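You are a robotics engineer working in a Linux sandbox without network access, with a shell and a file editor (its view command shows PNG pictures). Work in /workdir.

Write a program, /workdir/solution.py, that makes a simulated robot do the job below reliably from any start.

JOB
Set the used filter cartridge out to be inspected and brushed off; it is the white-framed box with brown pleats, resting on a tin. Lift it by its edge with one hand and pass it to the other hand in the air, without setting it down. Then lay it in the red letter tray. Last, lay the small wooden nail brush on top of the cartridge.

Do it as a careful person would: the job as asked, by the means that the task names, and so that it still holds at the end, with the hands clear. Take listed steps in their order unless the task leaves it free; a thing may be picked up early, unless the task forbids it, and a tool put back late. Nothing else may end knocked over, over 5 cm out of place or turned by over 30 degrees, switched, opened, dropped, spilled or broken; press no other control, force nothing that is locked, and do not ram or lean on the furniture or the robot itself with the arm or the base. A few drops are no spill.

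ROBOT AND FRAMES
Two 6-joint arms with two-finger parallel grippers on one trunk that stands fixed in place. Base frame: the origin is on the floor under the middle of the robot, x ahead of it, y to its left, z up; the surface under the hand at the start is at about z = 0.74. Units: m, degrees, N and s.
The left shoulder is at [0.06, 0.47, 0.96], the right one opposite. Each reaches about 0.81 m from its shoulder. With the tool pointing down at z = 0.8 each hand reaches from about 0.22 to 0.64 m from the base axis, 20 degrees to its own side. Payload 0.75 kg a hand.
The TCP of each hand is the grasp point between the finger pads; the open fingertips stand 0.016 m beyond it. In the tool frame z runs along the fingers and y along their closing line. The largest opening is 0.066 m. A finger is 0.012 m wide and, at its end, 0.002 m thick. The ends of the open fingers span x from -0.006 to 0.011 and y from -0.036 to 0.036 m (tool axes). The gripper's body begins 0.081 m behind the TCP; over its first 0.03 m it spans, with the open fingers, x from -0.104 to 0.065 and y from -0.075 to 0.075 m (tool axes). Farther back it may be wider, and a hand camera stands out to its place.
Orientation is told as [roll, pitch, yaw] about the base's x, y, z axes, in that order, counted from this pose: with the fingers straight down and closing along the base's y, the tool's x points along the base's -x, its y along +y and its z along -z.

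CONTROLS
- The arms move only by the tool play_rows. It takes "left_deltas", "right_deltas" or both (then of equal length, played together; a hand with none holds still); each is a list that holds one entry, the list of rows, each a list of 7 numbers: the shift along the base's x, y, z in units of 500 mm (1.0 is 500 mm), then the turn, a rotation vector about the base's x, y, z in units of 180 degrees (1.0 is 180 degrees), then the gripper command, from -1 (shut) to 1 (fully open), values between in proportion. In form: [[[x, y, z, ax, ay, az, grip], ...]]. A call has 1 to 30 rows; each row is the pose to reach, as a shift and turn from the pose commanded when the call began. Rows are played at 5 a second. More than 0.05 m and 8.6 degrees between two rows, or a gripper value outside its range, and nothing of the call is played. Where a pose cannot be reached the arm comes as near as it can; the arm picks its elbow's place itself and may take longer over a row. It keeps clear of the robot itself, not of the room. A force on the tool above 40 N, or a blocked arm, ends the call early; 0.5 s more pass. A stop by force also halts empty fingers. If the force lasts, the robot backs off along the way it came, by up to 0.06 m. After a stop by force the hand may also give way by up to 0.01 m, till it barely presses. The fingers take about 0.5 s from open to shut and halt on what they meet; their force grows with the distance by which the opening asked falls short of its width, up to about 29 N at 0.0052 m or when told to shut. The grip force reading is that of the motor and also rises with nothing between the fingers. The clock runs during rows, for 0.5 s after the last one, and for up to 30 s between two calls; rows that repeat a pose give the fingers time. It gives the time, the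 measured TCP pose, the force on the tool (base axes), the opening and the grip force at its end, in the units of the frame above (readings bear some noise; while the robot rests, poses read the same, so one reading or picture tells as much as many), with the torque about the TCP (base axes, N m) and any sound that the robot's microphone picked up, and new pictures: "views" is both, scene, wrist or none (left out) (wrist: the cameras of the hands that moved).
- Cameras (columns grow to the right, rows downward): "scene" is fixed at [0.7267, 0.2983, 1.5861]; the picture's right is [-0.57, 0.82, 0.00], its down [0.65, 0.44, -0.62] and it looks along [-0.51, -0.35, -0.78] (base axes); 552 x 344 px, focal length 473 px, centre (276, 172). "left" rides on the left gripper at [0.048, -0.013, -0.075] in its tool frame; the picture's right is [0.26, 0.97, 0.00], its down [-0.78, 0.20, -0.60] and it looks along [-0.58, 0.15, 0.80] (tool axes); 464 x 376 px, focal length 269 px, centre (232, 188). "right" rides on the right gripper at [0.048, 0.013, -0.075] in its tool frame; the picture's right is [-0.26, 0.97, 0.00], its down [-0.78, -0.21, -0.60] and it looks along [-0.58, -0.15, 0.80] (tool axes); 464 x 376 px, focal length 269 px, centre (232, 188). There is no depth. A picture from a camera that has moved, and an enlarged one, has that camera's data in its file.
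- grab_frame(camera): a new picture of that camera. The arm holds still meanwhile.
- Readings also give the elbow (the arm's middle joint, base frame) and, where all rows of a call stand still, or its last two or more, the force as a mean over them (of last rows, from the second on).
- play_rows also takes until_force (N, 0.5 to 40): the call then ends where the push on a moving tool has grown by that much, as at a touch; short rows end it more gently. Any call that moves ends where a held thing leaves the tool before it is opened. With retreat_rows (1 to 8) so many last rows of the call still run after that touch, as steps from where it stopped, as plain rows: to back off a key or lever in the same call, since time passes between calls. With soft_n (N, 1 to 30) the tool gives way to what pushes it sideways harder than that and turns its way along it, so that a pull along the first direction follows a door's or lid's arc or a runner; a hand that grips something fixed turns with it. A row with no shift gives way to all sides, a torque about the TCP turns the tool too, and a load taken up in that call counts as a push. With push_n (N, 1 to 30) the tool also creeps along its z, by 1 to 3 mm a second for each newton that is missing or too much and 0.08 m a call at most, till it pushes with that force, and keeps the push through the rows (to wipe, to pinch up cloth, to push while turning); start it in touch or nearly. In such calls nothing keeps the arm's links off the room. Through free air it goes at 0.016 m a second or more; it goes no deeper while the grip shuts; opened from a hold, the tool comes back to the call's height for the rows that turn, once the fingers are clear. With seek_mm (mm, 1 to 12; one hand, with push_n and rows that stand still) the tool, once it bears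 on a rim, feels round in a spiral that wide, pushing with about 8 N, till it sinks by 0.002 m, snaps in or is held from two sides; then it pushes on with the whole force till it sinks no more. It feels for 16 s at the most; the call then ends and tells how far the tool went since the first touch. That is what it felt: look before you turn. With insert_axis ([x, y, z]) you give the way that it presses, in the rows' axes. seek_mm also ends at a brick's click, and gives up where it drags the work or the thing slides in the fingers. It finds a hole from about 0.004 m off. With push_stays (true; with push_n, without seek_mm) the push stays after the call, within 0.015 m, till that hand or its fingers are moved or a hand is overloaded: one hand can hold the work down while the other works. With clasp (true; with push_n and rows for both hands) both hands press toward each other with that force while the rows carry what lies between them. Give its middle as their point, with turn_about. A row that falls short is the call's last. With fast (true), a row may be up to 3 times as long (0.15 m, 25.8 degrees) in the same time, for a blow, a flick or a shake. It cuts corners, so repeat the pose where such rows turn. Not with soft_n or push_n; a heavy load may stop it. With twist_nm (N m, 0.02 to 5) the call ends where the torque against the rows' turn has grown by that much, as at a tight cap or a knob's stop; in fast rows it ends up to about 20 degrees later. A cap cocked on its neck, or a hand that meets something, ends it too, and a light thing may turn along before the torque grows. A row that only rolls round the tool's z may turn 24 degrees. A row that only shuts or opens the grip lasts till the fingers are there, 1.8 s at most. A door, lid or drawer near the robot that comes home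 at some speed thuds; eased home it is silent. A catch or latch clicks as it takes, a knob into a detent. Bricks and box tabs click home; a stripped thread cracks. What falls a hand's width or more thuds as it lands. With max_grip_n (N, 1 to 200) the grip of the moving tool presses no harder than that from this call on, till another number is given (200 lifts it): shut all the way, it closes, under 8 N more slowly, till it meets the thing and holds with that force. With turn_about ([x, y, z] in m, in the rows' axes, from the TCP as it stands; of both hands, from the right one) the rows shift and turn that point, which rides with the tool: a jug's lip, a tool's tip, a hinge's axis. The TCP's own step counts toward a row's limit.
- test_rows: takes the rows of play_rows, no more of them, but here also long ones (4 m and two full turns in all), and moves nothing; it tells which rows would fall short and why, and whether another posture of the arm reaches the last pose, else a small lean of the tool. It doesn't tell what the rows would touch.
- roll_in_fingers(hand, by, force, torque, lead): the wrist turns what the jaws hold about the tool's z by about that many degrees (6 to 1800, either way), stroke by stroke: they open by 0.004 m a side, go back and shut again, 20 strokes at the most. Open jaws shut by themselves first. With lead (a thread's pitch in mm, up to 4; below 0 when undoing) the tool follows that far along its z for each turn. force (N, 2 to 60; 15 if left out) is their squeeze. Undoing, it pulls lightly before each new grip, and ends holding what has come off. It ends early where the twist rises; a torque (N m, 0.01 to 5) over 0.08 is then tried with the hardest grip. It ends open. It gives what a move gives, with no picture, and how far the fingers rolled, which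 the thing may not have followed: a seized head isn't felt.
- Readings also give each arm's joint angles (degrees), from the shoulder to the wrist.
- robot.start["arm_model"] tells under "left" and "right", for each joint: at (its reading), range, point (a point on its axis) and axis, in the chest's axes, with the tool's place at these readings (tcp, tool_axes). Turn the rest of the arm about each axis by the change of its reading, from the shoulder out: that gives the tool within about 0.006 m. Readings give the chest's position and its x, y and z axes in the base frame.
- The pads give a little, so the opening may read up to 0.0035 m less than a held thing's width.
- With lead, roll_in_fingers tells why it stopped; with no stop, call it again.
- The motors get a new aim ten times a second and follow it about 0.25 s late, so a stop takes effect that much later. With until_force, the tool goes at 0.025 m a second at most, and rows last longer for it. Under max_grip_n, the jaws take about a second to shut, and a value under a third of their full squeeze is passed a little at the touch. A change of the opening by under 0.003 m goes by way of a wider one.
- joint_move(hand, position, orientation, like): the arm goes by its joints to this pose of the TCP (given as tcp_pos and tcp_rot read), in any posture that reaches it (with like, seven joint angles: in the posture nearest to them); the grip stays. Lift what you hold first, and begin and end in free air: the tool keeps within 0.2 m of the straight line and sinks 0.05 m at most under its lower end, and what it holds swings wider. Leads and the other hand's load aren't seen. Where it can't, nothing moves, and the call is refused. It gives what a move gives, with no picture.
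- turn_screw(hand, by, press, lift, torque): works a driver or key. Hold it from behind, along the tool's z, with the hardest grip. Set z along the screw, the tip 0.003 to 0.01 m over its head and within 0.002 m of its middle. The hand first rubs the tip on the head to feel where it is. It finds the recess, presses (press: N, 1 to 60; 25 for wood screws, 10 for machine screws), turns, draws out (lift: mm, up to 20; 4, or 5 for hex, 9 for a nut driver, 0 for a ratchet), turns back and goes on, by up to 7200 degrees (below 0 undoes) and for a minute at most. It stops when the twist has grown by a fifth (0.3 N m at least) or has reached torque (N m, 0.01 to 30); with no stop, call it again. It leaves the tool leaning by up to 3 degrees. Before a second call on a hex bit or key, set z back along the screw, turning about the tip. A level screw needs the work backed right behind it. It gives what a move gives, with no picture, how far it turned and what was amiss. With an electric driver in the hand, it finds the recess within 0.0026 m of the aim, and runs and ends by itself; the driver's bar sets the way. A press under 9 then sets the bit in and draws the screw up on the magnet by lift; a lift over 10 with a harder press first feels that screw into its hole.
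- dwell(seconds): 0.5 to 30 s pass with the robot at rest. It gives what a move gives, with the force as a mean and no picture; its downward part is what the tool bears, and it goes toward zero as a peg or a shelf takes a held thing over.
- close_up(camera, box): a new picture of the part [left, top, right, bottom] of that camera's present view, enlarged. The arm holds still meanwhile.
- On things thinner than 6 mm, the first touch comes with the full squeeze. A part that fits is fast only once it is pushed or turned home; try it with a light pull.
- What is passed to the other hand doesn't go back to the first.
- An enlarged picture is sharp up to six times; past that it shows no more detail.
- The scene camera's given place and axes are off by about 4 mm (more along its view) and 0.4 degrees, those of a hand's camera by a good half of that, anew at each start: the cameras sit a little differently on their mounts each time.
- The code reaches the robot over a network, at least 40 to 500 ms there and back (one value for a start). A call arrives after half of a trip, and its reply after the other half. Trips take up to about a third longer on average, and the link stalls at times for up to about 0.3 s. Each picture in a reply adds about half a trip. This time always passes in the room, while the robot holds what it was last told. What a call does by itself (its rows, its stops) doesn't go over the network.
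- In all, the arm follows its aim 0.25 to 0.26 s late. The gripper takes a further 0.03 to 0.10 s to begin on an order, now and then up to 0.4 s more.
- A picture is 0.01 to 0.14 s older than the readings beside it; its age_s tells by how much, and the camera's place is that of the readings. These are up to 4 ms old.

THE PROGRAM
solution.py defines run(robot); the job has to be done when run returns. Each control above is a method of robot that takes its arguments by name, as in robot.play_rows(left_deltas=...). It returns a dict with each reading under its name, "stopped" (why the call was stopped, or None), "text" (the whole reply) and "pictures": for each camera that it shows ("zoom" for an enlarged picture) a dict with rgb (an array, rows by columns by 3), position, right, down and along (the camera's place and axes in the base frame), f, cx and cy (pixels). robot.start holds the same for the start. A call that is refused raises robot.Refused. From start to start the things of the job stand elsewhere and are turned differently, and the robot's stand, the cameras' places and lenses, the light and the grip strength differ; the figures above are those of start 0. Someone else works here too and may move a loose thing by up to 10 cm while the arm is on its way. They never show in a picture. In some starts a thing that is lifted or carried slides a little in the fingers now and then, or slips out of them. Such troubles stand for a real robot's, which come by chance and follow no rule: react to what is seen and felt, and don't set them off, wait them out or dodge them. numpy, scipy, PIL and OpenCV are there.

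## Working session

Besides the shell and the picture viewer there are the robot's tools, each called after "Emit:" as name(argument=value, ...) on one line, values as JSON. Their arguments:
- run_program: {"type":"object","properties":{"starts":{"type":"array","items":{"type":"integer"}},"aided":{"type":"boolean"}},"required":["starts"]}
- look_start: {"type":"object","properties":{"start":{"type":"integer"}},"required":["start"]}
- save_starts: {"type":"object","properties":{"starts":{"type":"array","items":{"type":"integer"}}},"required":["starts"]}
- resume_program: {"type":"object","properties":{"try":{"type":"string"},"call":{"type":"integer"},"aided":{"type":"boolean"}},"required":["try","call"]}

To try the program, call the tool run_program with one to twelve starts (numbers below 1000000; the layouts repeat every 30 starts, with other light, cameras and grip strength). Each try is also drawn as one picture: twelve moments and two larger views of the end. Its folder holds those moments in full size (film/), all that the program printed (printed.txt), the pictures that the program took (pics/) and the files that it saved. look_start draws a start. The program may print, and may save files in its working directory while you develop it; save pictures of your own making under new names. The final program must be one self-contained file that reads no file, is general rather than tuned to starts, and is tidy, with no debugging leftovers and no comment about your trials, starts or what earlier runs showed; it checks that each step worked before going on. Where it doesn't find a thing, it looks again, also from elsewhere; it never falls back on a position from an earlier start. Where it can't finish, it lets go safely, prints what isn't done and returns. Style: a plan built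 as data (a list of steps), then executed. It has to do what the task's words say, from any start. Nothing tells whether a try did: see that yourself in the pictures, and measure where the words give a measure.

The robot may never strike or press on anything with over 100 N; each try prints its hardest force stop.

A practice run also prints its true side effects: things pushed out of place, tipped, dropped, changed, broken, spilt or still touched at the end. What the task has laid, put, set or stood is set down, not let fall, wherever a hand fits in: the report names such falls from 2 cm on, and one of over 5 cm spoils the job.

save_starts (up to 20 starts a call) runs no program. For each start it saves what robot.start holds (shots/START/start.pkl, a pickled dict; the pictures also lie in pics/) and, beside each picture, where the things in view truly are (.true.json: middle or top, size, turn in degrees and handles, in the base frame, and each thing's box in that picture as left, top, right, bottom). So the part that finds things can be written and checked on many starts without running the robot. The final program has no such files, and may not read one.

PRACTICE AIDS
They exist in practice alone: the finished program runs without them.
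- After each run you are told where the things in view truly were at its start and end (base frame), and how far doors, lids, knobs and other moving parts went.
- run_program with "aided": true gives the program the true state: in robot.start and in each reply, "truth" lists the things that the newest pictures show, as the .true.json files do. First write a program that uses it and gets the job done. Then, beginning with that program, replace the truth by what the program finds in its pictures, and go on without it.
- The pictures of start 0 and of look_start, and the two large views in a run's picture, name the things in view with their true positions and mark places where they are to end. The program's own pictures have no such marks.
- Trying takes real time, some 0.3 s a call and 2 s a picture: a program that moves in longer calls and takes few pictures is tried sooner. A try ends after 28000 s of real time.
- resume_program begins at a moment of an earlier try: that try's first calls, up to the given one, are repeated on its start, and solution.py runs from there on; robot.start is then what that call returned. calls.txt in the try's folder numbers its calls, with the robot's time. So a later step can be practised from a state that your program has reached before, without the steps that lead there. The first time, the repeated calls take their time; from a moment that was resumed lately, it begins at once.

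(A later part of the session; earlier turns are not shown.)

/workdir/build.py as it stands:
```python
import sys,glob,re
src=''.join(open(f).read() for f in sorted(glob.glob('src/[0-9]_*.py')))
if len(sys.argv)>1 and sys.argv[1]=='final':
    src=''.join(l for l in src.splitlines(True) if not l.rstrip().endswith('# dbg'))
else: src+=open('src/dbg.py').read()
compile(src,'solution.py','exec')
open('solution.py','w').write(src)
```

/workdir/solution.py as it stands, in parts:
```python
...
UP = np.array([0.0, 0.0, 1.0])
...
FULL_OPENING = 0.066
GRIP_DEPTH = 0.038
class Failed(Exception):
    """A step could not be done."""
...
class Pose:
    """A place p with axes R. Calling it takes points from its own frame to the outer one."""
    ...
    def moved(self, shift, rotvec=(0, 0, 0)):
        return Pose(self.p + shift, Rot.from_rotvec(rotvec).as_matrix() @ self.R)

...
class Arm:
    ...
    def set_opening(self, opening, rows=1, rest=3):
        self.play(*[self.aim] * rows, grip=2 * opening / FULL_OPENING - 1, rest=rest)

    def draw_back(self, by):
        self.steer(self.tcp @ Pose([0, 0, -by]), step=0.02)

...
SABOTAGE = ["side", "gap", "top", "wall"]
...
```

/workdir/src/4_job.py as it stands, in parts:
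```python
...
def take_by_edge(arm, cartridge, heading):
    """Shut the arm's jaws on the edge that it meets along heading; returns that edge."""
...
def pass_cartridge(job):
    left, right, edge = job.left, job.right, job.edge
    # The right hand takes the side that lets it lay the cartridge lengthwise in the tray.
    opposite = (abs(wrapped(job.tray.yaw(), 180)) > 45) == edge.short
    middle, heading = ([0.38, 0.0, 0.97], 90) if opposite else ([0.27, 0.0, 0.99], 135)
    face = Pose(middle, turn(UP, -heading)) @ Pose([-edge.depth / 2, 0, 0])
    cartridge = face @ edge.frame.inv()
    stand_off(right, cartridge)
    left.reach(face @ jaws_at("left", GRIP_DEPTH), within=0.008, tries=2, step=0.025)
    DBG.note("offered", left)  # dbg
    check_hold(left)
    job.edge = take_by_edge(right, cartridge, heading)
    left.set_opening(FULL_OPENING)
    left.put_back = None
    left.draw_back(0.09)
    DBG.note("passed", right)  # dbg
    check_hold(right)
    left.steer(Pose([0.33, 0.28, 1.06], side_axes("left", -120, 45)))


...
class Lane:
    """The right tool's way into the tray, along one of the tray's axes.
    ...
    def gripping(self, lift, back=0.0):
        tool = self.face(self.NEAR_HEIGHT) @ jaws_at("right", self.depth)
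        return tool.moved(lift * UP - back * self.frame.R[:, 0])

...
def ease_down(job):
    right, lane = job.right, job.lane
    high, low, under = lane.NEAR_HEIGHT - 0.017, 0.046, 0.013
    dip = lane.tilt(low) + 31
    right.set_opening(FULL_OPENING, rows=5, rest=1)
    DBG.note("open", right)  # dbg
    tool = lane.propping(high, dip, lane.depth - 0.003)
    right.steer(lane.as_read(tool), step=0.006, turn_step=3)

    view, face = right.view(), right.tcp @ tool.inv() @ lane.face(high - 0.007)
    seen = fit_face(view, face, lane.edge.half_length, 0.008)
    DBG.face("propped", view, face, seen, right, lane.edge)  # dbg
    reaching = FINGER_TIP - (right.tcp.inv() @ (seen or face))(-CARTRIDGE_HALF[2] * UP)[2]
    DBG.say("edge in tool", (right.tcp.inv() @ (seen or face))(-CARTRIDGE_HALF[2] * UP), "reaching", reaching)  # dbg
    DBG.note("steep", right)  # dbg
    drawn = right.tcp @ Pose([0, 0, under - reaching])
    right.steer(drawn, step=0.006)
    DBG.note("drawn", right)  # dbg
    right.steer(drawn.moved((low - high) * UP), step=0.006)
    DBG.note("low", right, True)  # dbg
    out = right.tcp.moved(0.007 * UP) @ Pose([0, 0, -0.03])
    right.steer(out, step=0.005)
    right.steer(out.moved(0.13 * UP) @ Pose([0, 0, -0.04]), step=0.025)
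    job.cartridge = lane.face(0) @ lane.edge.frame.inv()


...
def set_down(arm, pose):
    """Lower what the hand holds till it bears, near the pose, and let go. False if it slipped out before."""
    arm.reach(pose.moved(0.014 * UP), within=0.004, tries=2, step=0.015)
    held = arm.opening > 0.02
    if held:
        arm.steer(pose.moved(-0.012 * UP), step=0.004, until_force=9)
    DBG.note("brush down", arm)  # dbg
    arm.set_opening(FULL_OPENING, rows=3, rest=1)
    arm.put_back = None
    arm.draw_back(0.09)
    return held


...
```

```bash
cd /workdir && for s in 15 16 18 20 26; do echo == $s; sed -n '/sabotage/,$p' runs/016_start$s/log.txt | cut -c1-150 | grep -v "levelled\|survey\|on top none\|still\|stopped in row" | head -22; done
```

```text
== 15
 84 119.5 brush sabotage gap r [ 0.392 -0.234  0.883] [0.3, -0.8, 56.8] o 0.0657 g 0.0 | brus [0.388, -0.241, 0.761] y178.0 t0 z[0.744, 0.778] [0.387,
 89 125.9 find brush p [ 0.398 -0.253  0.757] yaw 178 tilt 0 share 0.78 err [ 10. -12.  -4.] 
 92 131.0 brush 0.09 p [ 0.389 -0.246  0.761] yaw 179 tilt 1 share 0.74 err [ 1. -5. -0.] in tool [ 9.  7. 97.]
 94 133.1 brush 0.04 p [ 0.387 -0.244  0.764] yaw 179 tilt 1 share 0.84 err [-1. -3.  3.] in tool [ 2.  2. 51.]
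 96 136.5 FORCE right [1.6, -0.5, 24.3]
 97 136.5 brush 0.00 p [ 0.388 -0.244  0.764] yaw 180 tilt 1 share 0.88 err [ 0. -2.  3.] in tool [ 2. -4. 25.]
100 140.8 brush up r [ 0.389 -0.241  0.862] [0.3, -0.2, -0.5] o 0.035 g 32.7 | brus [0.388, -0.237, 0.836] y179.0 t3 z[0.816, 0.855] [0.387, -0.157, 0
106 148.2 brush down r [ 0.392 -0.112  0.824] [-0.3, -1.1, 47.3] o 0.0348 g 33.1 | brus [0.39, -0.108, 0.801] y-134.0 t0 z[0.784, 0.818] [0.389, -0.15
110 154.9 on top p [ 0.395 -0.104  0.794] yaw 47 tilt 0 share 0.97 err [ 5.  4. -7.] 
== 16
 93 119.3 brush sabotage wall r [ 0.384 -0.313  0.898] [0.5, 0.1, 19.8] o 0.066 g 0.0 | brus [0.379, -0.328, 0.757] y-180.0 t0 z[0.74, 0.774] [0.41, -
 97 122.6 find brush p [ 0.387 -0.33   0.757] yaw 179 tilt 0 share 1.01 err [ 8. -2.  0.] 
100 127.9 brush 0.09 p [ 0.383 -0.323  0.758] yaw 2 tilt 1 share 0.81 err [4. 5. 1.] in tool [  3.   9. 100.]
102 129.9 brush 0.04 p [ 0.383 -0.324  0.756] yaw 2 tilt 3 share 0.95 err [ 4.  4. -1.] in tool [-2. -1. 59.]
105 133.4 brush 0.00 p [ 0.382 -0.325  0.757] yaw 2 tilt 2 share 0.86 err [ 3.  3. -0.] in tool [ 1.  2. 11.]
108 137.7 brush up r [ 0.389 -0.324  0.866] [-0.2, 0.1, 2.3] o 0.0 g 19.2 | brus [0.38, -0.382, 0.766] y-175.0 t123 z[0.741, 0.791] [0.41, -0.149, 0.7
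113 144.2 find brush p [ 0.397 -0.396  0.757] yaw 9 tilt 0 share 0.99 err [18. 14.  0.] 
116 149.0 brush 0.09 p [ 0.384 -0.405  0.744] yaw 5 tilt 1 share 0.74 err [  5.   5. -13.] in tool [ 13.  -5. 115.]
118 151.1 brush 0.04 p [ 0.383 -0.406  0.743] yaw 6 tilt 1 share 0.85 err [  4.   4. -14.] in tool [ 2. -2. 64.]
121 154.5 brush 0.00 p [ 0.383 -0.407  0.743] yaw 6 tilt 2 share 0.68 err [  4.   3. -14.] in tool [ 2. -2. 21.]
124 158.8 brush up r [ 0.389 -0.405  0.869] [-0.2, -0.2, 5.4] o 0.0354 g 26.1 | brus [0.383, -0.407, 0.863] y-176.0 t180 z[0.846, 0.88] [0.41, -0.149,
129 166.2 brush down r [ 0.403 -0.101  0.808] [0.1, 0.5, 47.4] o 0.0354 g 25.9 | brus [0.4, -0.109, 0.802] y-134.0 t179 z[0.784, 0.819] [0.41, -0.149,
133 172.4 on top p [ 0.387 -0.1    0.792] yaw 47 tilt 0 share 0.76 err [-13.   8.  -9.] 
== 18
 84 127.5 brush sabotage gap r [ 0.432 -0.23   0.884] [0.3, -0.2, -0.9] o 0.0659 g 0.1 | brus [0.417, -0.231, 0.761] y2.0 t0 z[0.744, 0.778] [0.41, -0
 89 134.4 find brush p [ 0.436 -0.245  0.757] yaw 179 tilt 0 share 0.83 err [ 19. -14.  -4.] 
 92 139.9 brush 0.09 p [ 0.419 -0.234  0.76 ] yaw 1 tilt 0 share 0.66 err [ 2. -3. -1.] in tool [17. 12. 97.]
 94 142.4 brush 0.04 p [ 0.419 -0.233  0.761] yaw 1 tilt 0 share 0.89 err [ 2. -2. -0.] in tool [ 1. -0. 56.]
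 96 146.0 FORCE right [-2.3, -2.8, 26.5]
 97 146.0 brush 0.00 p [ 0.422 -0.231  0.76 ] yaw 1 tilt 1 share 0.89 err [ 2. -3. -1.] in tool [ 2. -1. 27.]
100 150.9 brush up r [ 0.422 -0.23   0.857] [0.2, -0.1, 1.3] o 0.035 g 32.4 | brus [0.42, -0.227, 0.837] y2.0 t1 z[0.819, 0.855] [0.413, -0.147, 0.772
106 159.6 brush down r [ 0.407 -0.109  0.812] [-0.2, -2.1, 46.2] o 0.035 g 32.7 | brus [0.404, -0.107, 0.801] y47.0 t0 z[0.784, 0.818] [0.415, -0.144,
110 166.3 on top p [ 0.407 -0.105  0.791] yaw 48 tilt 0 share 0.94 err [  3.   2. -10.] 
== 20
 79 118.3 brush sabotage side r [ 0.363 -0.365  0.92 ] [-0.7, -0.6, 86.2] o 0.0659 g 0.1 | brus [0.334, -0.365, 0.758] y-92.0 t90 z[0.74, 0.776] [0.46
 84 125.3 find brush p [ 0.347 -0.369  0.757] yaw 89 tilt 0 share 0.91 err [13. -4. -1.] 
 87 131.6 brush 0.09 p [ 0.338 -0.382  0.781] yaw 90 tilt 93 share 0.59 err [  4. -17.  23.] in tool [10. 10. 76.]
 89 134.0 brush 0.04 p [ 0.335 -0.366  0.757] yaw 91 tilt 78 share 0.86 err [ 1. -1. -1.] in tool [-15.   3.  81.]
 92 138.1 brush 0.00 p [ 0.335 -0.366  0.757] yaw 91 tilt 78 share 0.67 err [ 1. -1. -1.] in tool [ 1. -0. 10.]
 95 143.1 brush up r [ 0.338 -0.362  0.862] [-0.3, -0.4, 91.2] o 0.0001 g 23.0 | brus [0.342, -0.368, 0.758] y-90.0 t90 z[0.74, 0.776] [0.46, -0.149, 
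 99 148.1 find brush p [ 0.344 -0.36   0.757] yaw 88 tilt 0 share 0.81 err [ 2.  8. -1.] 
102 154.0 brush 0.09 p [ 0.343 -0.382  0.781] yaw 92 tilt 87 share 0.52 err [  1. -14.  23.] in tool [23. -1. 78.]
104 156.5 brush 0.04 p [ 0.342 -0.369  0.755] yaw 92 tilt 78 share 0.88 err [ 0. -1. -3.] in tool [-13.   1.  82.]
107 160.5 brush 0.00 p [ 0.343 -0.368  0.772] yaw 93 tilt 88 share 0.61 err [ 1.  0. 14.] in tool [-1.  1. -4.]
110 165.7 brush up r [ 0.345 -0.367  0.866] [0.0, 0.4, 92.5] o 0.0332 g 33.7 | brus [0.345, -0.366, 0.856] y-89.0 t90 z[0.838, 0.875] [0.46, -0.149, 0
112 170.0 FORCE right [-18.7, -17.7, -1.4]
115 173.4 brush down r [ 0.454 -0.107  0.813] [-0.1, -0.3, 42.3] o 0.033 g 32.9 | brus [0.453, -0.105, 0.802] y-139.0 t89 z[0.784, 0.82] [0.46, -0.149
119 180.2 on top p [ 0.456 -0.099  0.791] yaw 44 tilt 90 share 0.68 err [  3.   6. -11.] 
== 26
 86 127.1 brush sabotage wall r [ 0.388 -0.365  0.905] [1.0, -1.4, -77.2] o 0.066 g 0.2 | brus [0.382, -0.359, 0.757] y-178.0 t0 z[0.74, 0.774] [0.46,
 91 135.8 find brush p [ 0.389 -0.36   0.757] yaw 179 tilt 0 share 1.01 err [ 7. -1.  0.] 
 94 140.8 brush 0.09 p [ 0.389 -0.359  0.755] yaw 179 tilt 5 share 0.88 err [ 7. -0. -2.] in tool [ -2.   2. 104.]
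 97 144.7 brush 0.04 p [ 0.385 -0.358  0.757] yaw 179 tilt 2 share 0.80 err [3. 1. 0.] in tool [ 6.  2. 55.]
100 148.3 brush 0.00 p [ 0.382 -0.357  0.757] yaw 178 tilt 3 share 0.86 err [0. 2. 0.] in tool [ 2. -1. 12.]
103 153.0 brush up r [ 0.39  -0.352  0.87 ] [0.2, -0.4, -1.1] o 0.0348 g 33.1 | brus [0.388, -0.356, 0.857] y-177.0 t0 z[0.84, 0.875] [0.464, -0.184, 
108 160.1 brush down r [ 0.464 -0.151  0.813] [0.3, 0.2, 37.3] o 0.0348 g 33.3 | brus [0.464, -0.16, 0.801] y-139.0 t1 z[0.784, 0.818] [0.464, -0.184,
112 166.7 on top p [ 0.466 -0.161  0.794] yaw 38 tilt 0 share 0.92 err [ 2. -2. -7.] 
```

View /workdir/runs/016_start20/film.png

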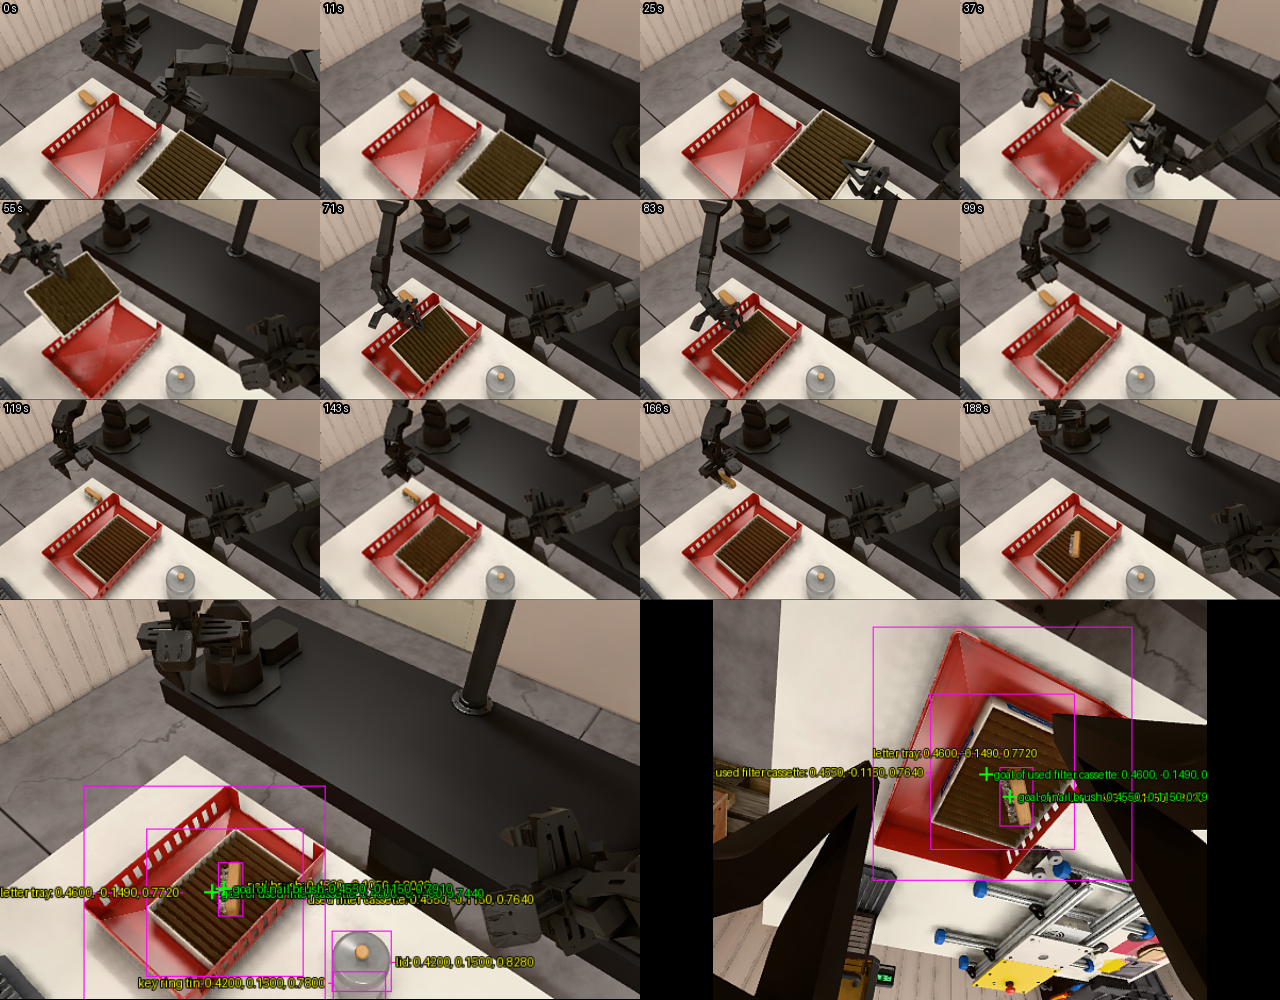

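```bash
cd /workdir && python3 - <<'E'
p='src/4_job.py'; s=open(p).read()
s=s.replace('''    left.put_back = None
    left.draw_back(0.09)
''','''    left.put_back, right.put_back = None, Lane(job.tray, job.edge, GRIP_DEPTH).gripping(0.0)
    left.draw_back(0.09)
''')
s=s.replace('''    right.set_opening(FULL_OPENING, rows=5, rest=1)
''','''    right.set_opening(FULL_OPENING, rows=5, rest=1)
    right.put_back = None
''')
s=s.replace('''    drawn = right.tcp @ Pose([0, 0, under - reaching])
''','''    drawn = right.tcp @ Pose([0, 0, under - np.clip(reaching, lane.depth - 0.015, lane.depth + 0.003)])
''')
s=s.replace('pose.moved(0.014 * UP), within','pose.moved(0.02 * UP), within')
s=s.replace('''    job.edge = take_by_edge(right, cartridge, heading)
''','''    if "fail" in SABOTAGE: raise Failed("test")  # dbg
    job.edge = take_by_edge(right, cartridge, heading)
''')
open(p,'w').write(s)
E
python3 build.py; sed -i 's/^SABOTAGE = .*/SABOTAGE = ["fail"]/' solution.py
```

```text
(no output)
```

Emit:
run_program(starts=[19,21,27], aided=true)

```text
start 19: the program ran to its end; ended at 60 s after 33 calls; force stops 0; side effects: none; picture: runs/017_start19/film.png
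truly, at the start (base frame, m): used filter cassette middle [0.37, 0.15, 0.87], turned -90.0 degrees; offcut tray top [0.41, -0.15, 0.744], turned -90.0 degrees; nail brush middle [0.307, -0.407, 0.757], turned -176.0 degrees; lid middle [0.37, 0.15, 0.828], turned -90.0 degrees; key ring tin middle [0.37, 0.15, 0.78], turned -90.0 degrees; letter tray middle [0.41, -0.15, 0.772], turned -90.0 degrees; grey spacer middle [0.538, 0.084, 0.748], turned -90.0 degrees; metal card middle [0.569, 0.041, 0.743], turned -90.0 degrees; grey spacer middle [0.597, 0.084, 0.748], turned -90.0 degrees
truly, at the end (base frame, m): used filter cassette middle [0.372, 0.148, 0.87], turned -90.0 degrees; offcut tray top [0.41, -0.15, 0.744], turned -90.0 degrees; nail brush middle [0.307, -0.407, 0.757], turned -176.0 degrees; lid middle [0.372, 0.148, 0.828], turned -90.0 degrees; key ring tin middle [0.372, 0.148, 0.78], turned -90.0 degrees; letter tray middle [0.41, -0.15, 0.772], turned -90.0 degrees; grey spacer middle [0.538, 0.084, 0.748], turned -90.0 degrees
Stopped: test. Not done: pass the cartridge to the right hand; stand the cartridge on its far edge in the tray; ease its near edge down; check that it lies in the tray; lay the brush on the cartridge.

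start 21: the program ran to its end; ended at 59 s after 30 calls; force stops 0; side effects: none; picture: runs/017_start21/film.png
truly, at the start (base frame, m): used filter cassette middle [0.37, 0.15, 0.87], turned -90.0 degrees; offcut tray top [0.384, -0.135, 0.744], turned -4.0 degrees; nail brush middle [0.449, -0.406, 0.757], turned 34.0 degrees; key ring tin middle [0.37, 0.15, 0.78], turned -90.0 degrees; letter tray middle [0.384, -0.135, 0.772], turned -4.0 degrees; grey spacer middle [0.538, 0.084, 0.748], turned -90.0 degrees; metal card middle [0.569, 0.041, 0.743], turned -90.0 degrees
truly, at the end (base frame, m): used filter cassette middle [0.372, 0.149, 0.87], turned -90.0 degrees; offcut tray top [0.384, -0.135, 0.744], turned -4.0 degrees; nail brush middle [0.449, -0.406, 0.757], turned 34.0 degrees; lid middle [0.372, 0.148, 0.828], turned -90.0 degrees; key ring tin middle [0.372, 0.148, 0.78], turned -90.0 degrees; letter tray middle [0.384, -0.135, 0.772], turned -4.0 degrees; grey spacer middle [0.538, 0.084, 0.748], turned -90.0 degrees
Stopped: test. Not done: pass the cartridge to the right hand; stand the cartridge on its far edge in the tray; ease its near edge down; check that it lies in the tray; lay the brush on the cartridge.

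start 27: the program ran to its end; ended at 52 s after 31 calls; force stops 0; side effects: none; picture: runs/017_start27/film.png
truly, at the start (base frame, m): used filter cassette middle [0.37, 0.15, 0.87], turned -90.0 degrees; offcut tray top [0.41, -0.15, 0.744], turned -90.0 degrees; nail brush middle [0.433, -0.409, 0.757], turned 110.0 degrees; lid middle [0.37, 0.15, 0.828], turned -90.0 degrees; key ring tin middle [0.37, 0.15, 0.78], turned -90.0 degrees; grey spacer middle [0.538, 0.084, 0.748], turned -90.0 degrees; letter tray middle [0.41, -0.15, 0.772], turned -90.0 degrees; metal card middle [0.569, 0.041, 0.743], turned -90.0 degrees; metal card middle [0.568, 0.04, 0.74], turned -90.0 degrees; grey spacer middle [0.597, 0.084, 0.748], turned -90.0 degrees
truly, at the end (base frame, m): used filter cassette middle [0.373, 0.144, 0.87], turned -90.0 degrees; offcut tray top [0.41, -0.15, 0.744], turned -90.0 degrees; nail brush middle [0.433, -0.409, 0.757], turned 110.0 degrees; lid middle [0.371, 0.147, 0.828], turned -90.0 degrees; key ring tin middle [0.371, 0.147, 0.78], turned -90.0 degrees; letter tray middle [0.41, -0.15, 0.772], turned -90.0 degrees; grey spacer middle [0.538, 0.084, 0.748], turned -90.0 degrees
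Stopped: test. Not done: pass the cartridge to the right hand; stand the cartridge on its far edge in the tray; ease its near edge down; check that it lies in the tray; lay the brush on the cartridge.
```

```bash
cd /workdir && cat build.py && python3 build.py final && wc -l solution.py && grep -n -i "dbg\|sabotage\|truth\|marks\|tray_share" solution.py; python3 -m pyflakes solution.py 2>&1 | head
```

```text
import sys,glob,re
src=''.join(open(f).read() for f in sorted(glob.glob('src/[0-9]_*.py')))
if len(sys.argv)>1 and sys.argv[1]=='final':
    src=''.join(l for l in src.splitlines(True) if not l.rstrip().endswith('# dbg'))
else: src+=open('src/dbg.py').read()
compile(src,'solution.py','exec')
open('solution.py','w').write(src)
1057 solution.py
python3.13: No module named pyflakes
```

```bash
cd /workdir && sed -n 1,520p solution.py
```

```text
"""Pass the filter cartridge from the left hand to the right, lay it in the tray, and lay the brush on it.

The arms are soft and their readings are a few degrees off, so each grasp and each set-down is
steered by what a hand camera sees just before it.
"""
from collections import namedtuple
from functools import partial

import cv2
import numpy as np
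from scipy.ndimage import median_filter
from scipy.optimize import least_squares
from scipy.spatial.transform import Rotation as Rot

UP = np.array([0.0, 0.0, 1.0])
TABLE_Z = 0.74
WORK_AREA = (0.1, 0.85, -0.7, 0.7)

# Sizes of the things. Each one's x axis runs along its length.
TIN_HEIGHT = 0.11
CARTRIDGE_HALF = np.array([0.110, 0.085, 0.020])
LABEL_HALF = np.array([0.0615, 0.01075])
TRAY_HALF = np.array([0.1725, 0.1275])
TRAY_HEIGHT = 0.065
TRAY_FLOOR = 0.004
TRAY_WALL = 0.005
BRUSH_HALF = np.array([0.0475, 0.018, 0.017])

FINGER_TIP = 0.016
FULL_OPENING = 0.066
GRIP_DEPTH = 0.038


class Failed(Exception):
    """A step could not be done."""


# ---------------------------------------------------------------- geometry

def turn(axis, degrees):
    return Rot.from_rotvec(np.radians(degrees) * np.asarray(axis, float)).as_matrix()


def wrapped(angle, period):
    return (angle + period / 2) % period - period / 2


class Pose:
    """A place p with axes R. Calling it takes points from its own frame to the outer one."""

    def __init__(self, p=(0, 0, 0), R=np.eye(3)):
        self.p, self.R = np.array(p, float), np.array(R, float)

    def __matmul__(self, other):
        return Pose(self.p + self.R @ other.p, self.R @ other.R)

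    def __call__(self, points):
        return np.asarray(points, float) @ self.R.T + self.p

    def inv(self):
        return Pose(-self.R.T @ self.p, self.R.T)

    def moved(self, shift, rotvec=(0, 0, 0)):
        return Pose(self.p + shift, Rot.from_rotvec(rotvec).as_matrix() @ self.R)

    def rotvec_to(self, other):
        return Rot.from_matrix(other.R @ self.R.T).as_rotvec()

    def yaw(self):
        return np.degrees(np.arctan2(self.R[1, 0], self.R[0, 0]))

    def tilt(self):
        return np.degrees(np.arccos(np.clip(self.R[2, 2], -1, 1)))

    def levelled(self, z):
        return Pose([*self.p[:2], z], turn(UP, self.yaw()))


def side_axes(side, heading=0.0, dip=0.0):
    """Tool axes with one jaw above the other, pointing along heading and dip degrees below level."""
    R = turn(UP, heading) @ turn((0, 1, 0), dip)
    z, y = R[:, 0], R[:, 2] if side == "right" else -R[:, 2]
    return np.c_[np.cross(y, z), y, z]


def down_axes(heading=0.0, lean=0.0):
    """Tool axes pointing down, or leaning out along heading, with the jaws closing across heading."""
    return turn(UP, heading) @ turn((0, 1, 0), -lean) @ np.diag([-1.0, 1.0, -1.0])


Edge = namedtuple("Edge", "frame depth half_length short")


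def edge_towards(cartridge, heading):
    """The side met along heading. Its frame is at the middle of that face, x inwards and z up."""
    way = turn(UP, heading)[:, 0]
    k = max(range(4), key=lambda k: (cartridge.R @ turn(UP, 90 * k))[:, 0] @ way)
    half_depth, half_length = CARTRIDGE_HALF[k % 2], CARTRIDGE_HALF[1 - k % 2]
    return Edge(Pose(R=turn(UP, 90 * k)) @ Pose([-half_depth, 0, 0]), 2 * half_depth, half_length, k % 2 == 0)


def jaws_at(side, depth, above=0.0):
    """The tool in an edge's frame, with its fingertips `depth` past the face."""
    return Pose([depth - FINGER_TIP, 0, above], side_axes(side))


def rounded(a, b, radius, z):
    return np.array([(sx * (a - radius + radius * np.cos(t)), sy * (b - radius + radius * np.sin(t)), z)
                     for sx in (-1, 1) for sy in (-1, 1) for t in np.radians([0, 30, 60, 90])])


def hull(points):
    points = np.asarray(points, float)
    return points[cv2.convexHull(points.astype(np.float32), returnPoints=False).ravel()]


def sides(polygon):
    """Run, outward normal and length of each side of a convex polygon."""
    run = np.roll(polygon, -1, axis=0) - polygon
    length = np.maximum(np.linalg.norm(run, axis=1), 1e-9)
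    normal = np.c_[run[:, 1], -run[:, 0]] / length[:, None]
    normal *= np.sign(np.sum(normal * (polygon - polygon.mean(axis=0)), axis=1))[:, None]
    return run, normal, length


def outside_by(polygon, points):
    normal = sides(polygon)[1]
    return (points @ normal.T - np.sum(normal * polygon, axis=1)).max(axis=1)


# ---------------------------------------------------------------- seeing

# Where the open fingers stand in the left hand's picture; the right hand's is its mirror image.
OPEN_FINGERS = ([(-5, 98), (151, 95), (153, 137), (20, 380), (-5, 380)],
                [(318, 141), (470, 202), (470, 380), (336, 380), (301, 170)])
TRAY_POINTS = np.r_[rounded(*TRAY_HALF, 0.012, TRAY_HEIGHT), rounded(*(TRAY_HALF - 0.003), 0.012, 0.0)]
WOOD_POINTS = np.concatenate([rounded(*(BRUSH_HALF[:2] - inset), 0.012 - inset, z)
                              for inset, z in ((0.002, 0.001), (0.0, 0.004), (0.0, 0.014), (0.002, 0.017))])
BRISTLE_POINTS = np.array([(x, 0, z) for x in np.linspace(-0.03, 0.03, 13) for z in (-0.013, -0.009)])
CORNERS = np.array([[-1, -1], [1, -1], [1, 1], [-1, 1]])
CARTRIDGE_POINTS = np.array([(*corner, z) for corner in CORNERS for z in (-1, 1)]) * CARTRIDGE_HALF
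LABEL_POINTS = np.c_[np.zeros(4), CORNERS * LABEL_HALF]
BORDER_STEP = 2.0


class View:
    """A white-balanced picture and its camera."""

    def __init__(self, picture, fingers_of=None):
        axes = np.array([picture["right"], picture["down"], picture["along"]], float).T
        self.pose = Pose(picture["position"], Rot.from_matrix(axes).as_matrix())
        self.f = picture["f"]
        self.centre = np.array([picture["cx"], picture["cy"]]) - 0.5
        smooth = cv2.GaussianBlur(np.asarray(picture["rgb"], np.float32) / 255, (0, 0), 0.7)
        self.grey = smooth.mean(axis=2)
        self.white = float(np.percentile(self.grey, 95))
        low, high = smooth.min(axis=2), smooth.max(axis=2)
        pale = (self.grey > np.percentile(self.grey, 60)) & (low > 0.7 * high) & (high < 0.98)
        cast = np.median(smooth[pale], axis=0) if pale.sum() > 500 else np.ones(3, np.float32)
        self.colour = smooth * (cast.mean() / cast)
        hue, self.sat, val = cv2.split(cv2.cvtColor(self.colour, cv2.COLOR_RGB2HSV))
        self.hue, self.val = wrapped(hue, 360), val / max(self.white, 0.05)
        self.hidden = np.zeros(self.grey.shape, bool)
        for finger in OPEN_FINGERS if fingers_of else ():
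            self.hidden |= self.fill(np.array(finger))
        if fingers_of == "right":
            self.hidden = self.hidden[:, ::-1]

    def project(self, points):
        q = self.pose.inv()(points)
        return self.centre + self.f * q[..., :2] / np.maximum(q[..., 2:], 1e-3)

    def on_plane(self, pixels, z):
        rays = np.c_[(pixels - self.centre) / self.f, np.ones(len(pixels))] @ self.pose.R.T
        return self.pose.p + rays * (z - self.pose.p[2]) / np.minimum(rays[:, 2:], -1e-3)

    def pixels_per_metre(self, point):
        return self.f / np.linalg.norm(point - self.pose.p)

    def shift_between(self, mask, other, point):
        """The shift across the view that takes a thing at the point from one mask to the other."""
        step = pixels_of(other).mean(axis=0) - pixels_of(mask).mean(axis=0) if mask.any() else np.zeros(2)
        return self.pose.R[:, :2] @ step / self.pixels_per_metre(point)

    def sample(self, image, pixels):
        grid = np.clip(pixels, -1e4, 1e4).astype(np.float32).reshape(len(pixels), -1, 2)
        return cv2.remap(image.astype(np.float32), grid, None, cv2.INTER_LINEAR).reshape(pixels.shape[:-1])

    def fill(self, polygon):
        mask = np.zeros(self.grey.shape, np.uint8)
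        cv2.fillConvexPoly(mask, np.round(np.clip(polygon, -1e4, 1e4)).astype(np.int32), 1)
        return mask > 0

    def hue_within(self, low, high):
        return (self.hue > low) & (self.hue < high) & ~self.hidden

    def pleats(self, least_hue=28):
        return self.hue_within(least_hue, 58) & (self.sat > 0.3) & (self.val < 0.62) & (self.sat * self.val > 0.05)

    def red(self):
        return self.hue_within(-20, 15) & (self.sat > 0.35) & (self.val > 0.15)

    def blue(self):
        return self.hue_within(-175, -120) & (self.sat > 0.45) & (self.val > 0.08)

    def wood(self, least_value):
        return self.hue_within(22, 56) & (self.sat > 0.25) & (self.sat < 0.8) & (self.val > least_value)


def blobs(mask, least):
    count, labels, stats, _ = cv2.connectedComponentsWithStats(mask.astype(np.uint8), connectivity=4)
    return [labels == k for k in range(1, count) if stats[k, cv2.CC_STAT_AREA] >= least]


def opened(mask):
    return cv2.morphologyEx(mask.astype(np.uint8), cv2.MORPH_OPEN, np.ones((3, 3), np.uint8)) > 0


def grown(mask, by):
    return cv2.distanceTransform((~mask).astype(np.uint8), cv2.DIST_L2, 3) <= by


def pixels_of(mask):
    return np.argwhere(mask)[:, ::-1].astype(float)


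def border(view, region, beyond):
    """Points on the region's convex outline that have pixels of the mask `beyond` just outside them."""
    corners = hull(pixels_of(region))
    polygon = hull(np.concatenate([corners + shift for shift in ((0.25, 0), (-0.25, 0), (0, 0.25), (0, -0.25))]))
    run, normal, length = sides(polygon)
    ends = np.cumsum(length)
    at = np.arange(0, ends[-1], BORDER_STEP)
    k = np.searchsorted(ends, at, side="right")
    points = polygon[k] + run[k] * (1 - (ends[k] - at) / length[k])[:, None]
    clear = np.max([view.sample(beyond, points + out * normal[k]) for out in (1.5, 2.5, 3.5)], axis=0) > 0.5
    return points[clear & (view.sample(~view.hidden, points + 3 * normal[k]) > 0.9)]


def fit_outline(view, points, outline, prior, shift_sd, turn_sd, start=None, pivot=Pose()):
    """The pose whose outline runs through the points, and the share of that outline which they cover.

    The sds say how far it may be from the prior, in the axes of `pivot` on the thing.
    """
    if len(points) < 15:
        return None, 0.0
    sd = np.r_[np.broadcast_to(shift_sd, 3), np.radians(np.broadcast_to(turn_sd, 3))]
    base, back = prior @ pivot, pivot.inv()

    def pose_of(x):
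        return base @ Pose().moved(x[:3] * sd[:3], x[3:] * sd[3:]) @ back

    def residual(x, scale):
        off = outside_by(outline(view, pose_of(x)), points) / scale
        return np.r_[0.5 * scale * np.sign(off) * np.sqrt(np.log1p(off ** 2)), x]

    x = np.r_[base.R.T @ ((start or prior).p - prior.p), 0, 0, 0] / sd
    for scale in (10.0, 3.0, 1.0):
        x = least_squares(residual, x, args=(scale,), max_nfev=20, ftol=1e-5).x
    polygon = outline(view, pose_of(x))
    on_it = np.abs(outside_by(polygon, points)) < 2.0
    return pose_of(x), BORDER_STEP * on_it.sum() / sides(polygon)[2].sum()


def best_of(fits):
    return max(fits, key=lambda fit: fit[1], default=(None, 0.0))


def search_plane(view, mask, z, half, band):
    """The level rectangle at height z with most of the mask in it and least in a band round it."""
    cell = 0.005
    xs, ys = np.arange(*WORK_AREA[:2], cell), np.arange(*WORK_AREA[2:], cell)
    grid = np.stack([*np.meshgrid(xs, ys, indexing="ij"), np.full((len(xs), len(ys)), z)], -1)
    plan = view.sample(mask, view.project(grid))
    n = int((np.hypot(*half) + 1.5 * band) / cell)
    offsets = cell * np.stack(np.meshgrid(*[np.arange(-n, n + 1)] * 2, indexing="ij"), -1)
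    fits = []
    for yaw in range(-90, 90, 5):
        beyond = (np.abs(offsets @ turn(UP, yaw)[:2, :2]) - half).max(axis=-1)
        inner, ring = beyond < 0, (beyond > cell) & (beyond < band)
        kernel = (inner / inner.sum() - ring / ring.sum()).astype(np.float32)
        match = cv2.filter2D(plan, -1, kernel, borderType=cv2.BORDER_CONSTANT)
        k = np.unravel_index(match.argmax(), match.shape)
        fits.append((Pose(grid[k], turn(UP, yaw)), match[k]))
    return best_of(fits)


def pleat_outline(view, pose):
    """Near walls hide the pleats up to their rim; at the far walls the ridges, a little lower, show."""
    x, y, _ = pose.inv()(view.pose.p)
    corners = np.c_[CORNERS, np.ones(4)]
    rim, ridges = np.array([0.107, 0.082, 0.020]), np.array([0.105, 0.082, 0.0175])
    size = np.where(np.array([y < -rim[1], x > rim[0], y > rim[1], x < -rim[0]])[:, None], rim, ridges)
    starts, ends = (np.c_[view.project(pose(c * size)), np.ones(4)] for c in (corners, np.roll(corners, -1, axis=0)))
    lines = np.cross(starts, ends)
    meet = np.cross(lines, np.roll(lines, 1, axis=0))
    return meet[:, :2] / np.where(np.abs(meet[:, 2:]) < 1e-9, 1e-9, meet[:, 2:])


def fit_cartridge(view, prior, reach, shift_sd, turn_sd, pivot=None):
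    """The cartridge within `reach` of the prior, from the outline of its pleats."""
    expected = pleat_outline(view, prior)
    shown = view.fill(expected) & ~view.hidden
    scale = view.pixels_per_metre(prior.p)
    # The second mask takes in pleats that the tray tints red; the third leaves out a dark gripper on them.
    masks = view.pleats(), view.pleats(17), view.pleats() & (view.val > 0.17)
    fits = []
    for blob in (blob for mask in masks for blob in blobs(opened(mask), max(30, 0.2 * shown.sum()))):
        middle = pixels_of(blob).mean(axis=0)
        shade = np.median(view.grey[blob])
        frame, fringe = (view.grey > 1.25 * shade + 0.04) & (view.sat < 0.33), grown(blob, 4)
        if outside_by(expected, middle[None])[0] > reach * scale or not (fringe & frame).any():
            continue
        dark = (view.grey > 0.7 * shade) & (view.grey < (shade + np.median(view.grey[fringe & frame])) / 2)
        brown = view.hue_within(np.median(view.hue[blob]) - 14, 65) & (view.sat > 0.45 * np.median(view.sat[blob]))
        start = prior if pivot else prior.moved(view.shift_between(shown, blob, prior.p))
        fits.append(fit_outline(view, border(view, blob | (fringe & dark & brown), frame), pleat_outline, prior,
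                                shift_sd, turn_sd, start, pivot or Pose()))
        if fits[-1][1] > 0.8:
            break
    return best_of(fits)


def find_cartridge(view, base_z, loose):
    """The cartridge lying level on something at base_z. `loose` is for a camera of uncertain pose."""
    pose, match = search_plane(view, view.pleats(), base_z + 0.038, CARTRIDGE_HALF[:2] - 0.003, 0.03)
    if match < 0.3:
        return None, 0.0
    prior = pose.levelled(base_z + CARTRIDGE_HALF[2])
    return fit_cartridge(view, prior, 0.02, *(((0.04, 0.04, 0.02), (5, 5, 10)) if loose else
                                              ((0.03, 0.03, 0.002), (0.3, 0.3, 10))))


def tray_outline(view, pose):
    return hull(view.project(pose(TRAY_POINTS)))


def fit_tray(view, prior, reach, shift_sd, turn_sd):
    """The tray within `reach` of the prior, from the outline of its red parts."""
    red, scale = view.red(), view.pixels_per_metre(prior.p)
    expected = view.fill(tray_outline(view, prior))
    near, inside = grown(expected, reach * scale), grown(expected, 0.012 * scale)
    parts = [blob for blob in blobs(red, max(30, 0.005 * expected.sum())) if near[blob].mean() > 0.8]
    if not parts:
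        return None, 0.0
    largest = max(map(np.sum, parts))
    region = np.any([blob for blob in parts if blob.sum() > 0.3 * largest or inside[blob].mean() > 0.9], axis=0)
    points = border(view, region, ~red)
    if len(points):
        points = points[view.sample(grown(region, 2), points) > 0.5]
    start = prior.moved(view.shift_between(expected, view.fill(hull(pixels_of(region))), prior.p))
    return best_of([fit_outline(view, points, tray_outline, prior, shift_sd, turn_sd, pose) for pose in (prior, start)])


def find_tray(view, loose):
    pose, match = search_plane(view, view.red(), TABLE_Z + TRAY_HEIGHT / 2, TRAY_HALF + 0.012, 0.04)
    if match < 0.15:
        return None, 0.0
    sds = ((0.05, 0.05, 0.02), (3, 3, 15)) if loose else ((0.05, 0.05, 0.002), (0.3, 0.3, 15))
    return best_of([fit_tray(view, pose.levelled(TABLE_Z) @ Pose(R=turn(UP, k)), 0.08, *sds) for k in (0, 90)])


def wood_outline(view, pose):
    return hull(view.project(pose(WOOD_POINTS)))


def fit_brush_on_side(view, points, prior, sds):
    """The wood looks the same both ways round; the bristles are on the side where the picture is rougher."""
    roll = Pose(R=turn((1, 0, 0), 90))
    pose, share = fit_outline(view, points, wood_outline, prior @ roll, *sds, pivot=roll.inv())
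    if pose is None:
        return None, 0.0
    rough = cv2.blur(np.abs(cv2.Laplacian(view.grey, -1)), (3, 3))
    ways = pose, pose @ Pose([0, 0, 0.018], turn((1, 0, 0), 180))
    return max(ways, key=lambda way: view.sample(rough, view.project(way(BRISTLE_POINTS))).mean()), 0.9 * share


def find_brush(view, base_z, loose, where):
    """The brush lying on something at base_z, at a place that `where` allows, from the outline of its wood."""
    sds = ((0.03, 0.03, 0.015), (3, 3, 15)) if loose else ((0.02, 0.02, 0.002), (0.5, 0.5, 15))
    fits = []
    # The brighter masks part the wood from pleats behind it.
    for blob in [blob for least in (0.35, 0.48, 0.6) for blob in blobs(opened(view.wood(least)), 40)]:
        spots = view.on_plane(hull(pixels_of(blob)), base_z + 0.028)[:, :2]
        middle, size, angle = cv2.minAreaRect(spots.astype(np.float32))
        prior = Pose([*middle, base_z + BRUSH_HALF[2]], turn(UP, angle + (90 if size[1] > size[0] else 0)))
        if not (where(prior.p) and 0.055 < max(size) < 0.15 and 0.012 < min(size) < 0.075):
            continue
        behind = view.sat < 0.6 * np.median(view.sat[blob])
        if loose:
            behind |= view.red()
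        if base_z > TABLE_Z + CARTRIDGE_HALF[2]:
            behind |= view.val < 0.65 * np.median(view.val[blob])
        points = border(view, blob, behind)
        fits += [fit_outline(view, points, wood_outline, prior, *sds), fit_brush_on_side(view, points, prior, sds)]
    return best_of([(pose, share) for pose, share in fits if pose and abs(pose.p[2] - base_z - BRUSH_HALF[2]) < 0.035])


def label_outline(view, face):
    return view.project(face(LABEL_POINTS))


def fit_label(view, face, sd):
    """A side face from the blue label in its middle, or None."""
    expected = view.fill(label_outline(view, face)) & ~view.hidden
    blue, near = view.blue(), grown(expected, 3 * sd * view.pixels_per_metre(face.p))
    lettered = cv2.morphologyEx(blue.astype(np.uint8), cv2.MORPH_CLOSE, np.ones((5, 5), np.uint8)) > 0
    labels = [blob for blob in blobs(lettered, max(800, 0.25 * expected.sum())) if near[blob].mean() > 0.5]
    if not labels:
        return None
    label = max(labels, key=np.sum)
    points = border(view, label, ~blue & (view.grey > 1.2 * np.median(view.grey[label & blue])))
    if len(points) < 60:
        return None
    fits = []
    for aside in (-0.04, 0.0, 0.04):
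        start = face.moved(view.shift_between(expected, label, face.p)) @ Pose([0, aside, 0])
        pose, _ = fit_outline(view, points, label_outline, face, (sd, 0.03, sd), (6, 0.1, 6), start)
        fits.append((pose, np.mean(np.abs(outside_by(label_outline(view, pose), points)) < 2)))
    pose, matched = best_of(fits)
    return pose if matched > 0.7 else None


def face_lines(view, face, half_length, sd):
    """The lower and upper edge of a side face as two picture points each, and how clear they are.

    The picture is unrolled onto the face. The edges are two long, sharp lines, the cartridge's
    thickness apart, with nothing between them but the pale frame.
    """
    dz, reach = 0.0004, CARTRIDGE_HALF[2] + 0.004 + 3 * sd
    ts, zs = np.arange(0.008 - half_length, half_length - 0.008, 0.001), np.arange(-reach, reach, dz)
    t, z = np.meshgrid(ts, zs)
    pixels = view.project(face(np.stack([0 * t, t, z], -1)))
    usable = view.sample(~view.hidden, pixels) > 0.99
    usable = cv2.erode(usable.astype(np.uint8), np.ones((5, 5), np.uint8), borderValue=0)
    if usable.any(axis=0).sum() < 30:
        return None, 0.0
    shades = cv2.blur(np.stack([view.sample(np.log(view.colour[..., c] + 0.03), pixels) for c in range(3)], -1), (5, 1))
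    shades += 1.5 * (shades - shades.mean(axis=2, keepdims=True))
    step = np.roll(shades, 2, axis=0) - np.roll(shades, -2, axis=0)
    step = np.linalg.norm(step - median_filter(step, (17, 1, 1)), axis=2)
    crest = step / (cv2.dilate(step, np.ones((7, 1), np.uint8)) + 1e-6)
    evidence = np.clip((step - 0.04) / 0.16, 0, 1) * crest ** 2 * usable

    span = ts[usable.any(axis=0)][[0, -1]]
    slopes = np.arange(-0.2, 0.2, 0.005)
    columns = np.indices(t.shape, np.float32)[1]
    rows = [((z + slope * (t - span.mean()) - zs[0]) / dz).astype(np.float32) for slope in slopes]

    def summed(image):
        return np.array([cv2.remap(image.astype(np.float32), columns, r, cv2.INTER_LINEAR).sum(axis=1) for r in rows])

    count = summed(usable)
    score = summed(evidence) / (count + 15)
    pale = (summed(view.sample((view.sat < 0.35) & (view.val > 0.1), pixels) * usable) + 1) / (count + 1)
    peaks = np.argwhere((score == cv2.dilate(score, np.ones((5, 7), np.uint8))) & (score > 0.2))
    lines = sorted(map(tuple, peaks), key=lambda line: -score[line])[:25]
    pairs = []
    for low in lines:
        for high in lines:
            thickness, taper = zs[high[1]] - zs[low[1]], slopes[high[0]] - slopes[low[0]]
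            surprise = np.array([(zs[high[1]] + zs[low[1]]) / 2 / (1.5 * sd), taper / 0.06,
                                 (thickness - 2 * CARTRIDGE_HALF[2]) / (0.002 + 0.3 * sd)])
            if np.abs(surprise).max() < 2.5:
                between = np.arange(low[1] + 6, high[1] - 6)
                fan = np.round(np.interp(between, (low[1], high[1]), (low[0], high[0]))).astype(int)
                plain = (1 - score[fan, between].max()) * pale[fan, between].mean()
                pairs.append(((low, high), np.sqrt(score[low] * score[high]) * plain * np.exp(-surprise @ surprise / 4)))
    pair, merit = best_of(pairs)
    if pair is None:
        return None, 0.0
    return [view.project(face(np.c_[[0, 0], span, zs[k] + slopes[i] * (span - span.mean())])) for i, k in pair], merit


def fit_face(view, face, half_length, sd):
    """A side face that is within about `sd` of the prior, from its label or its two long edges, or None."""
    labelled = fit_label(view, face, sd)
    if labelled:
        return labelled
    lines, merit = face_lines(view, face, half_length, sd)
    if merit < 0.15:
        return None
    sds = np.array([sd, 2 * sd, 0.15, 5 * sd])

    def pose_of(x):
        out, up, roll, yaw = x * sds
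        return face @ Pose().moved([out, 0, up], [roll, 0, yaw])

    def residual(x):
        pose, off = pose_of(x), []
        rim = 0.003 if pose.inv()(view.pose.p)[2] > CARTRIDGE_HALF[2] else 0.0
        for points, inset, z in zip(lines, (0.0, rim), (-CARTRIDGE_HALF[2], CARTRIDGE_HALF[2])):
            a, b = view.project(pose([[inset, -0.04, z], [inset, 0.04, z]]))
            off += list((points - a) @ [a[1] - b[1], b[0] - a[0]] / np.linalg.norm(b - a))
        return np.r_[off, x]

    return pose_of(least_squares(residual, np.zeros(4)).x)


# ---------------------------------------------------------------- moving

WRIST = (0.0, 0.0, -0.2)
WRIST_REACH = 0.57
# Half of the band in which friction holds the waist, the shoulder and the elbow still.
DEAD_BAND = np.radians([0.15, 0.9, 0.45])


class Arm:
    def __init__(self, job, side):
        self.job, self.side = job, side
        self.aim, self.grip, self.slack = self.tcp, 1.0, np.zeros(3)
        self.camera = self.tcp.inv() @ View(job.state["pictures"][side]).pose
        self.shoulder = np.add(job.state["chest position"], job.state["arm_model"][side]["point"][1])
        self.put_back = None  # where what the hand holds can be set down again

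    @property
    def tcp(self):
        R = Rot.from_euler("xyz", self.job.state[self.side + "_tcp_rot"], degrees=True).as_matrix()
        return Pose(self.job.state[self.side + "_tcp_pos"], R @ down_axes())
```

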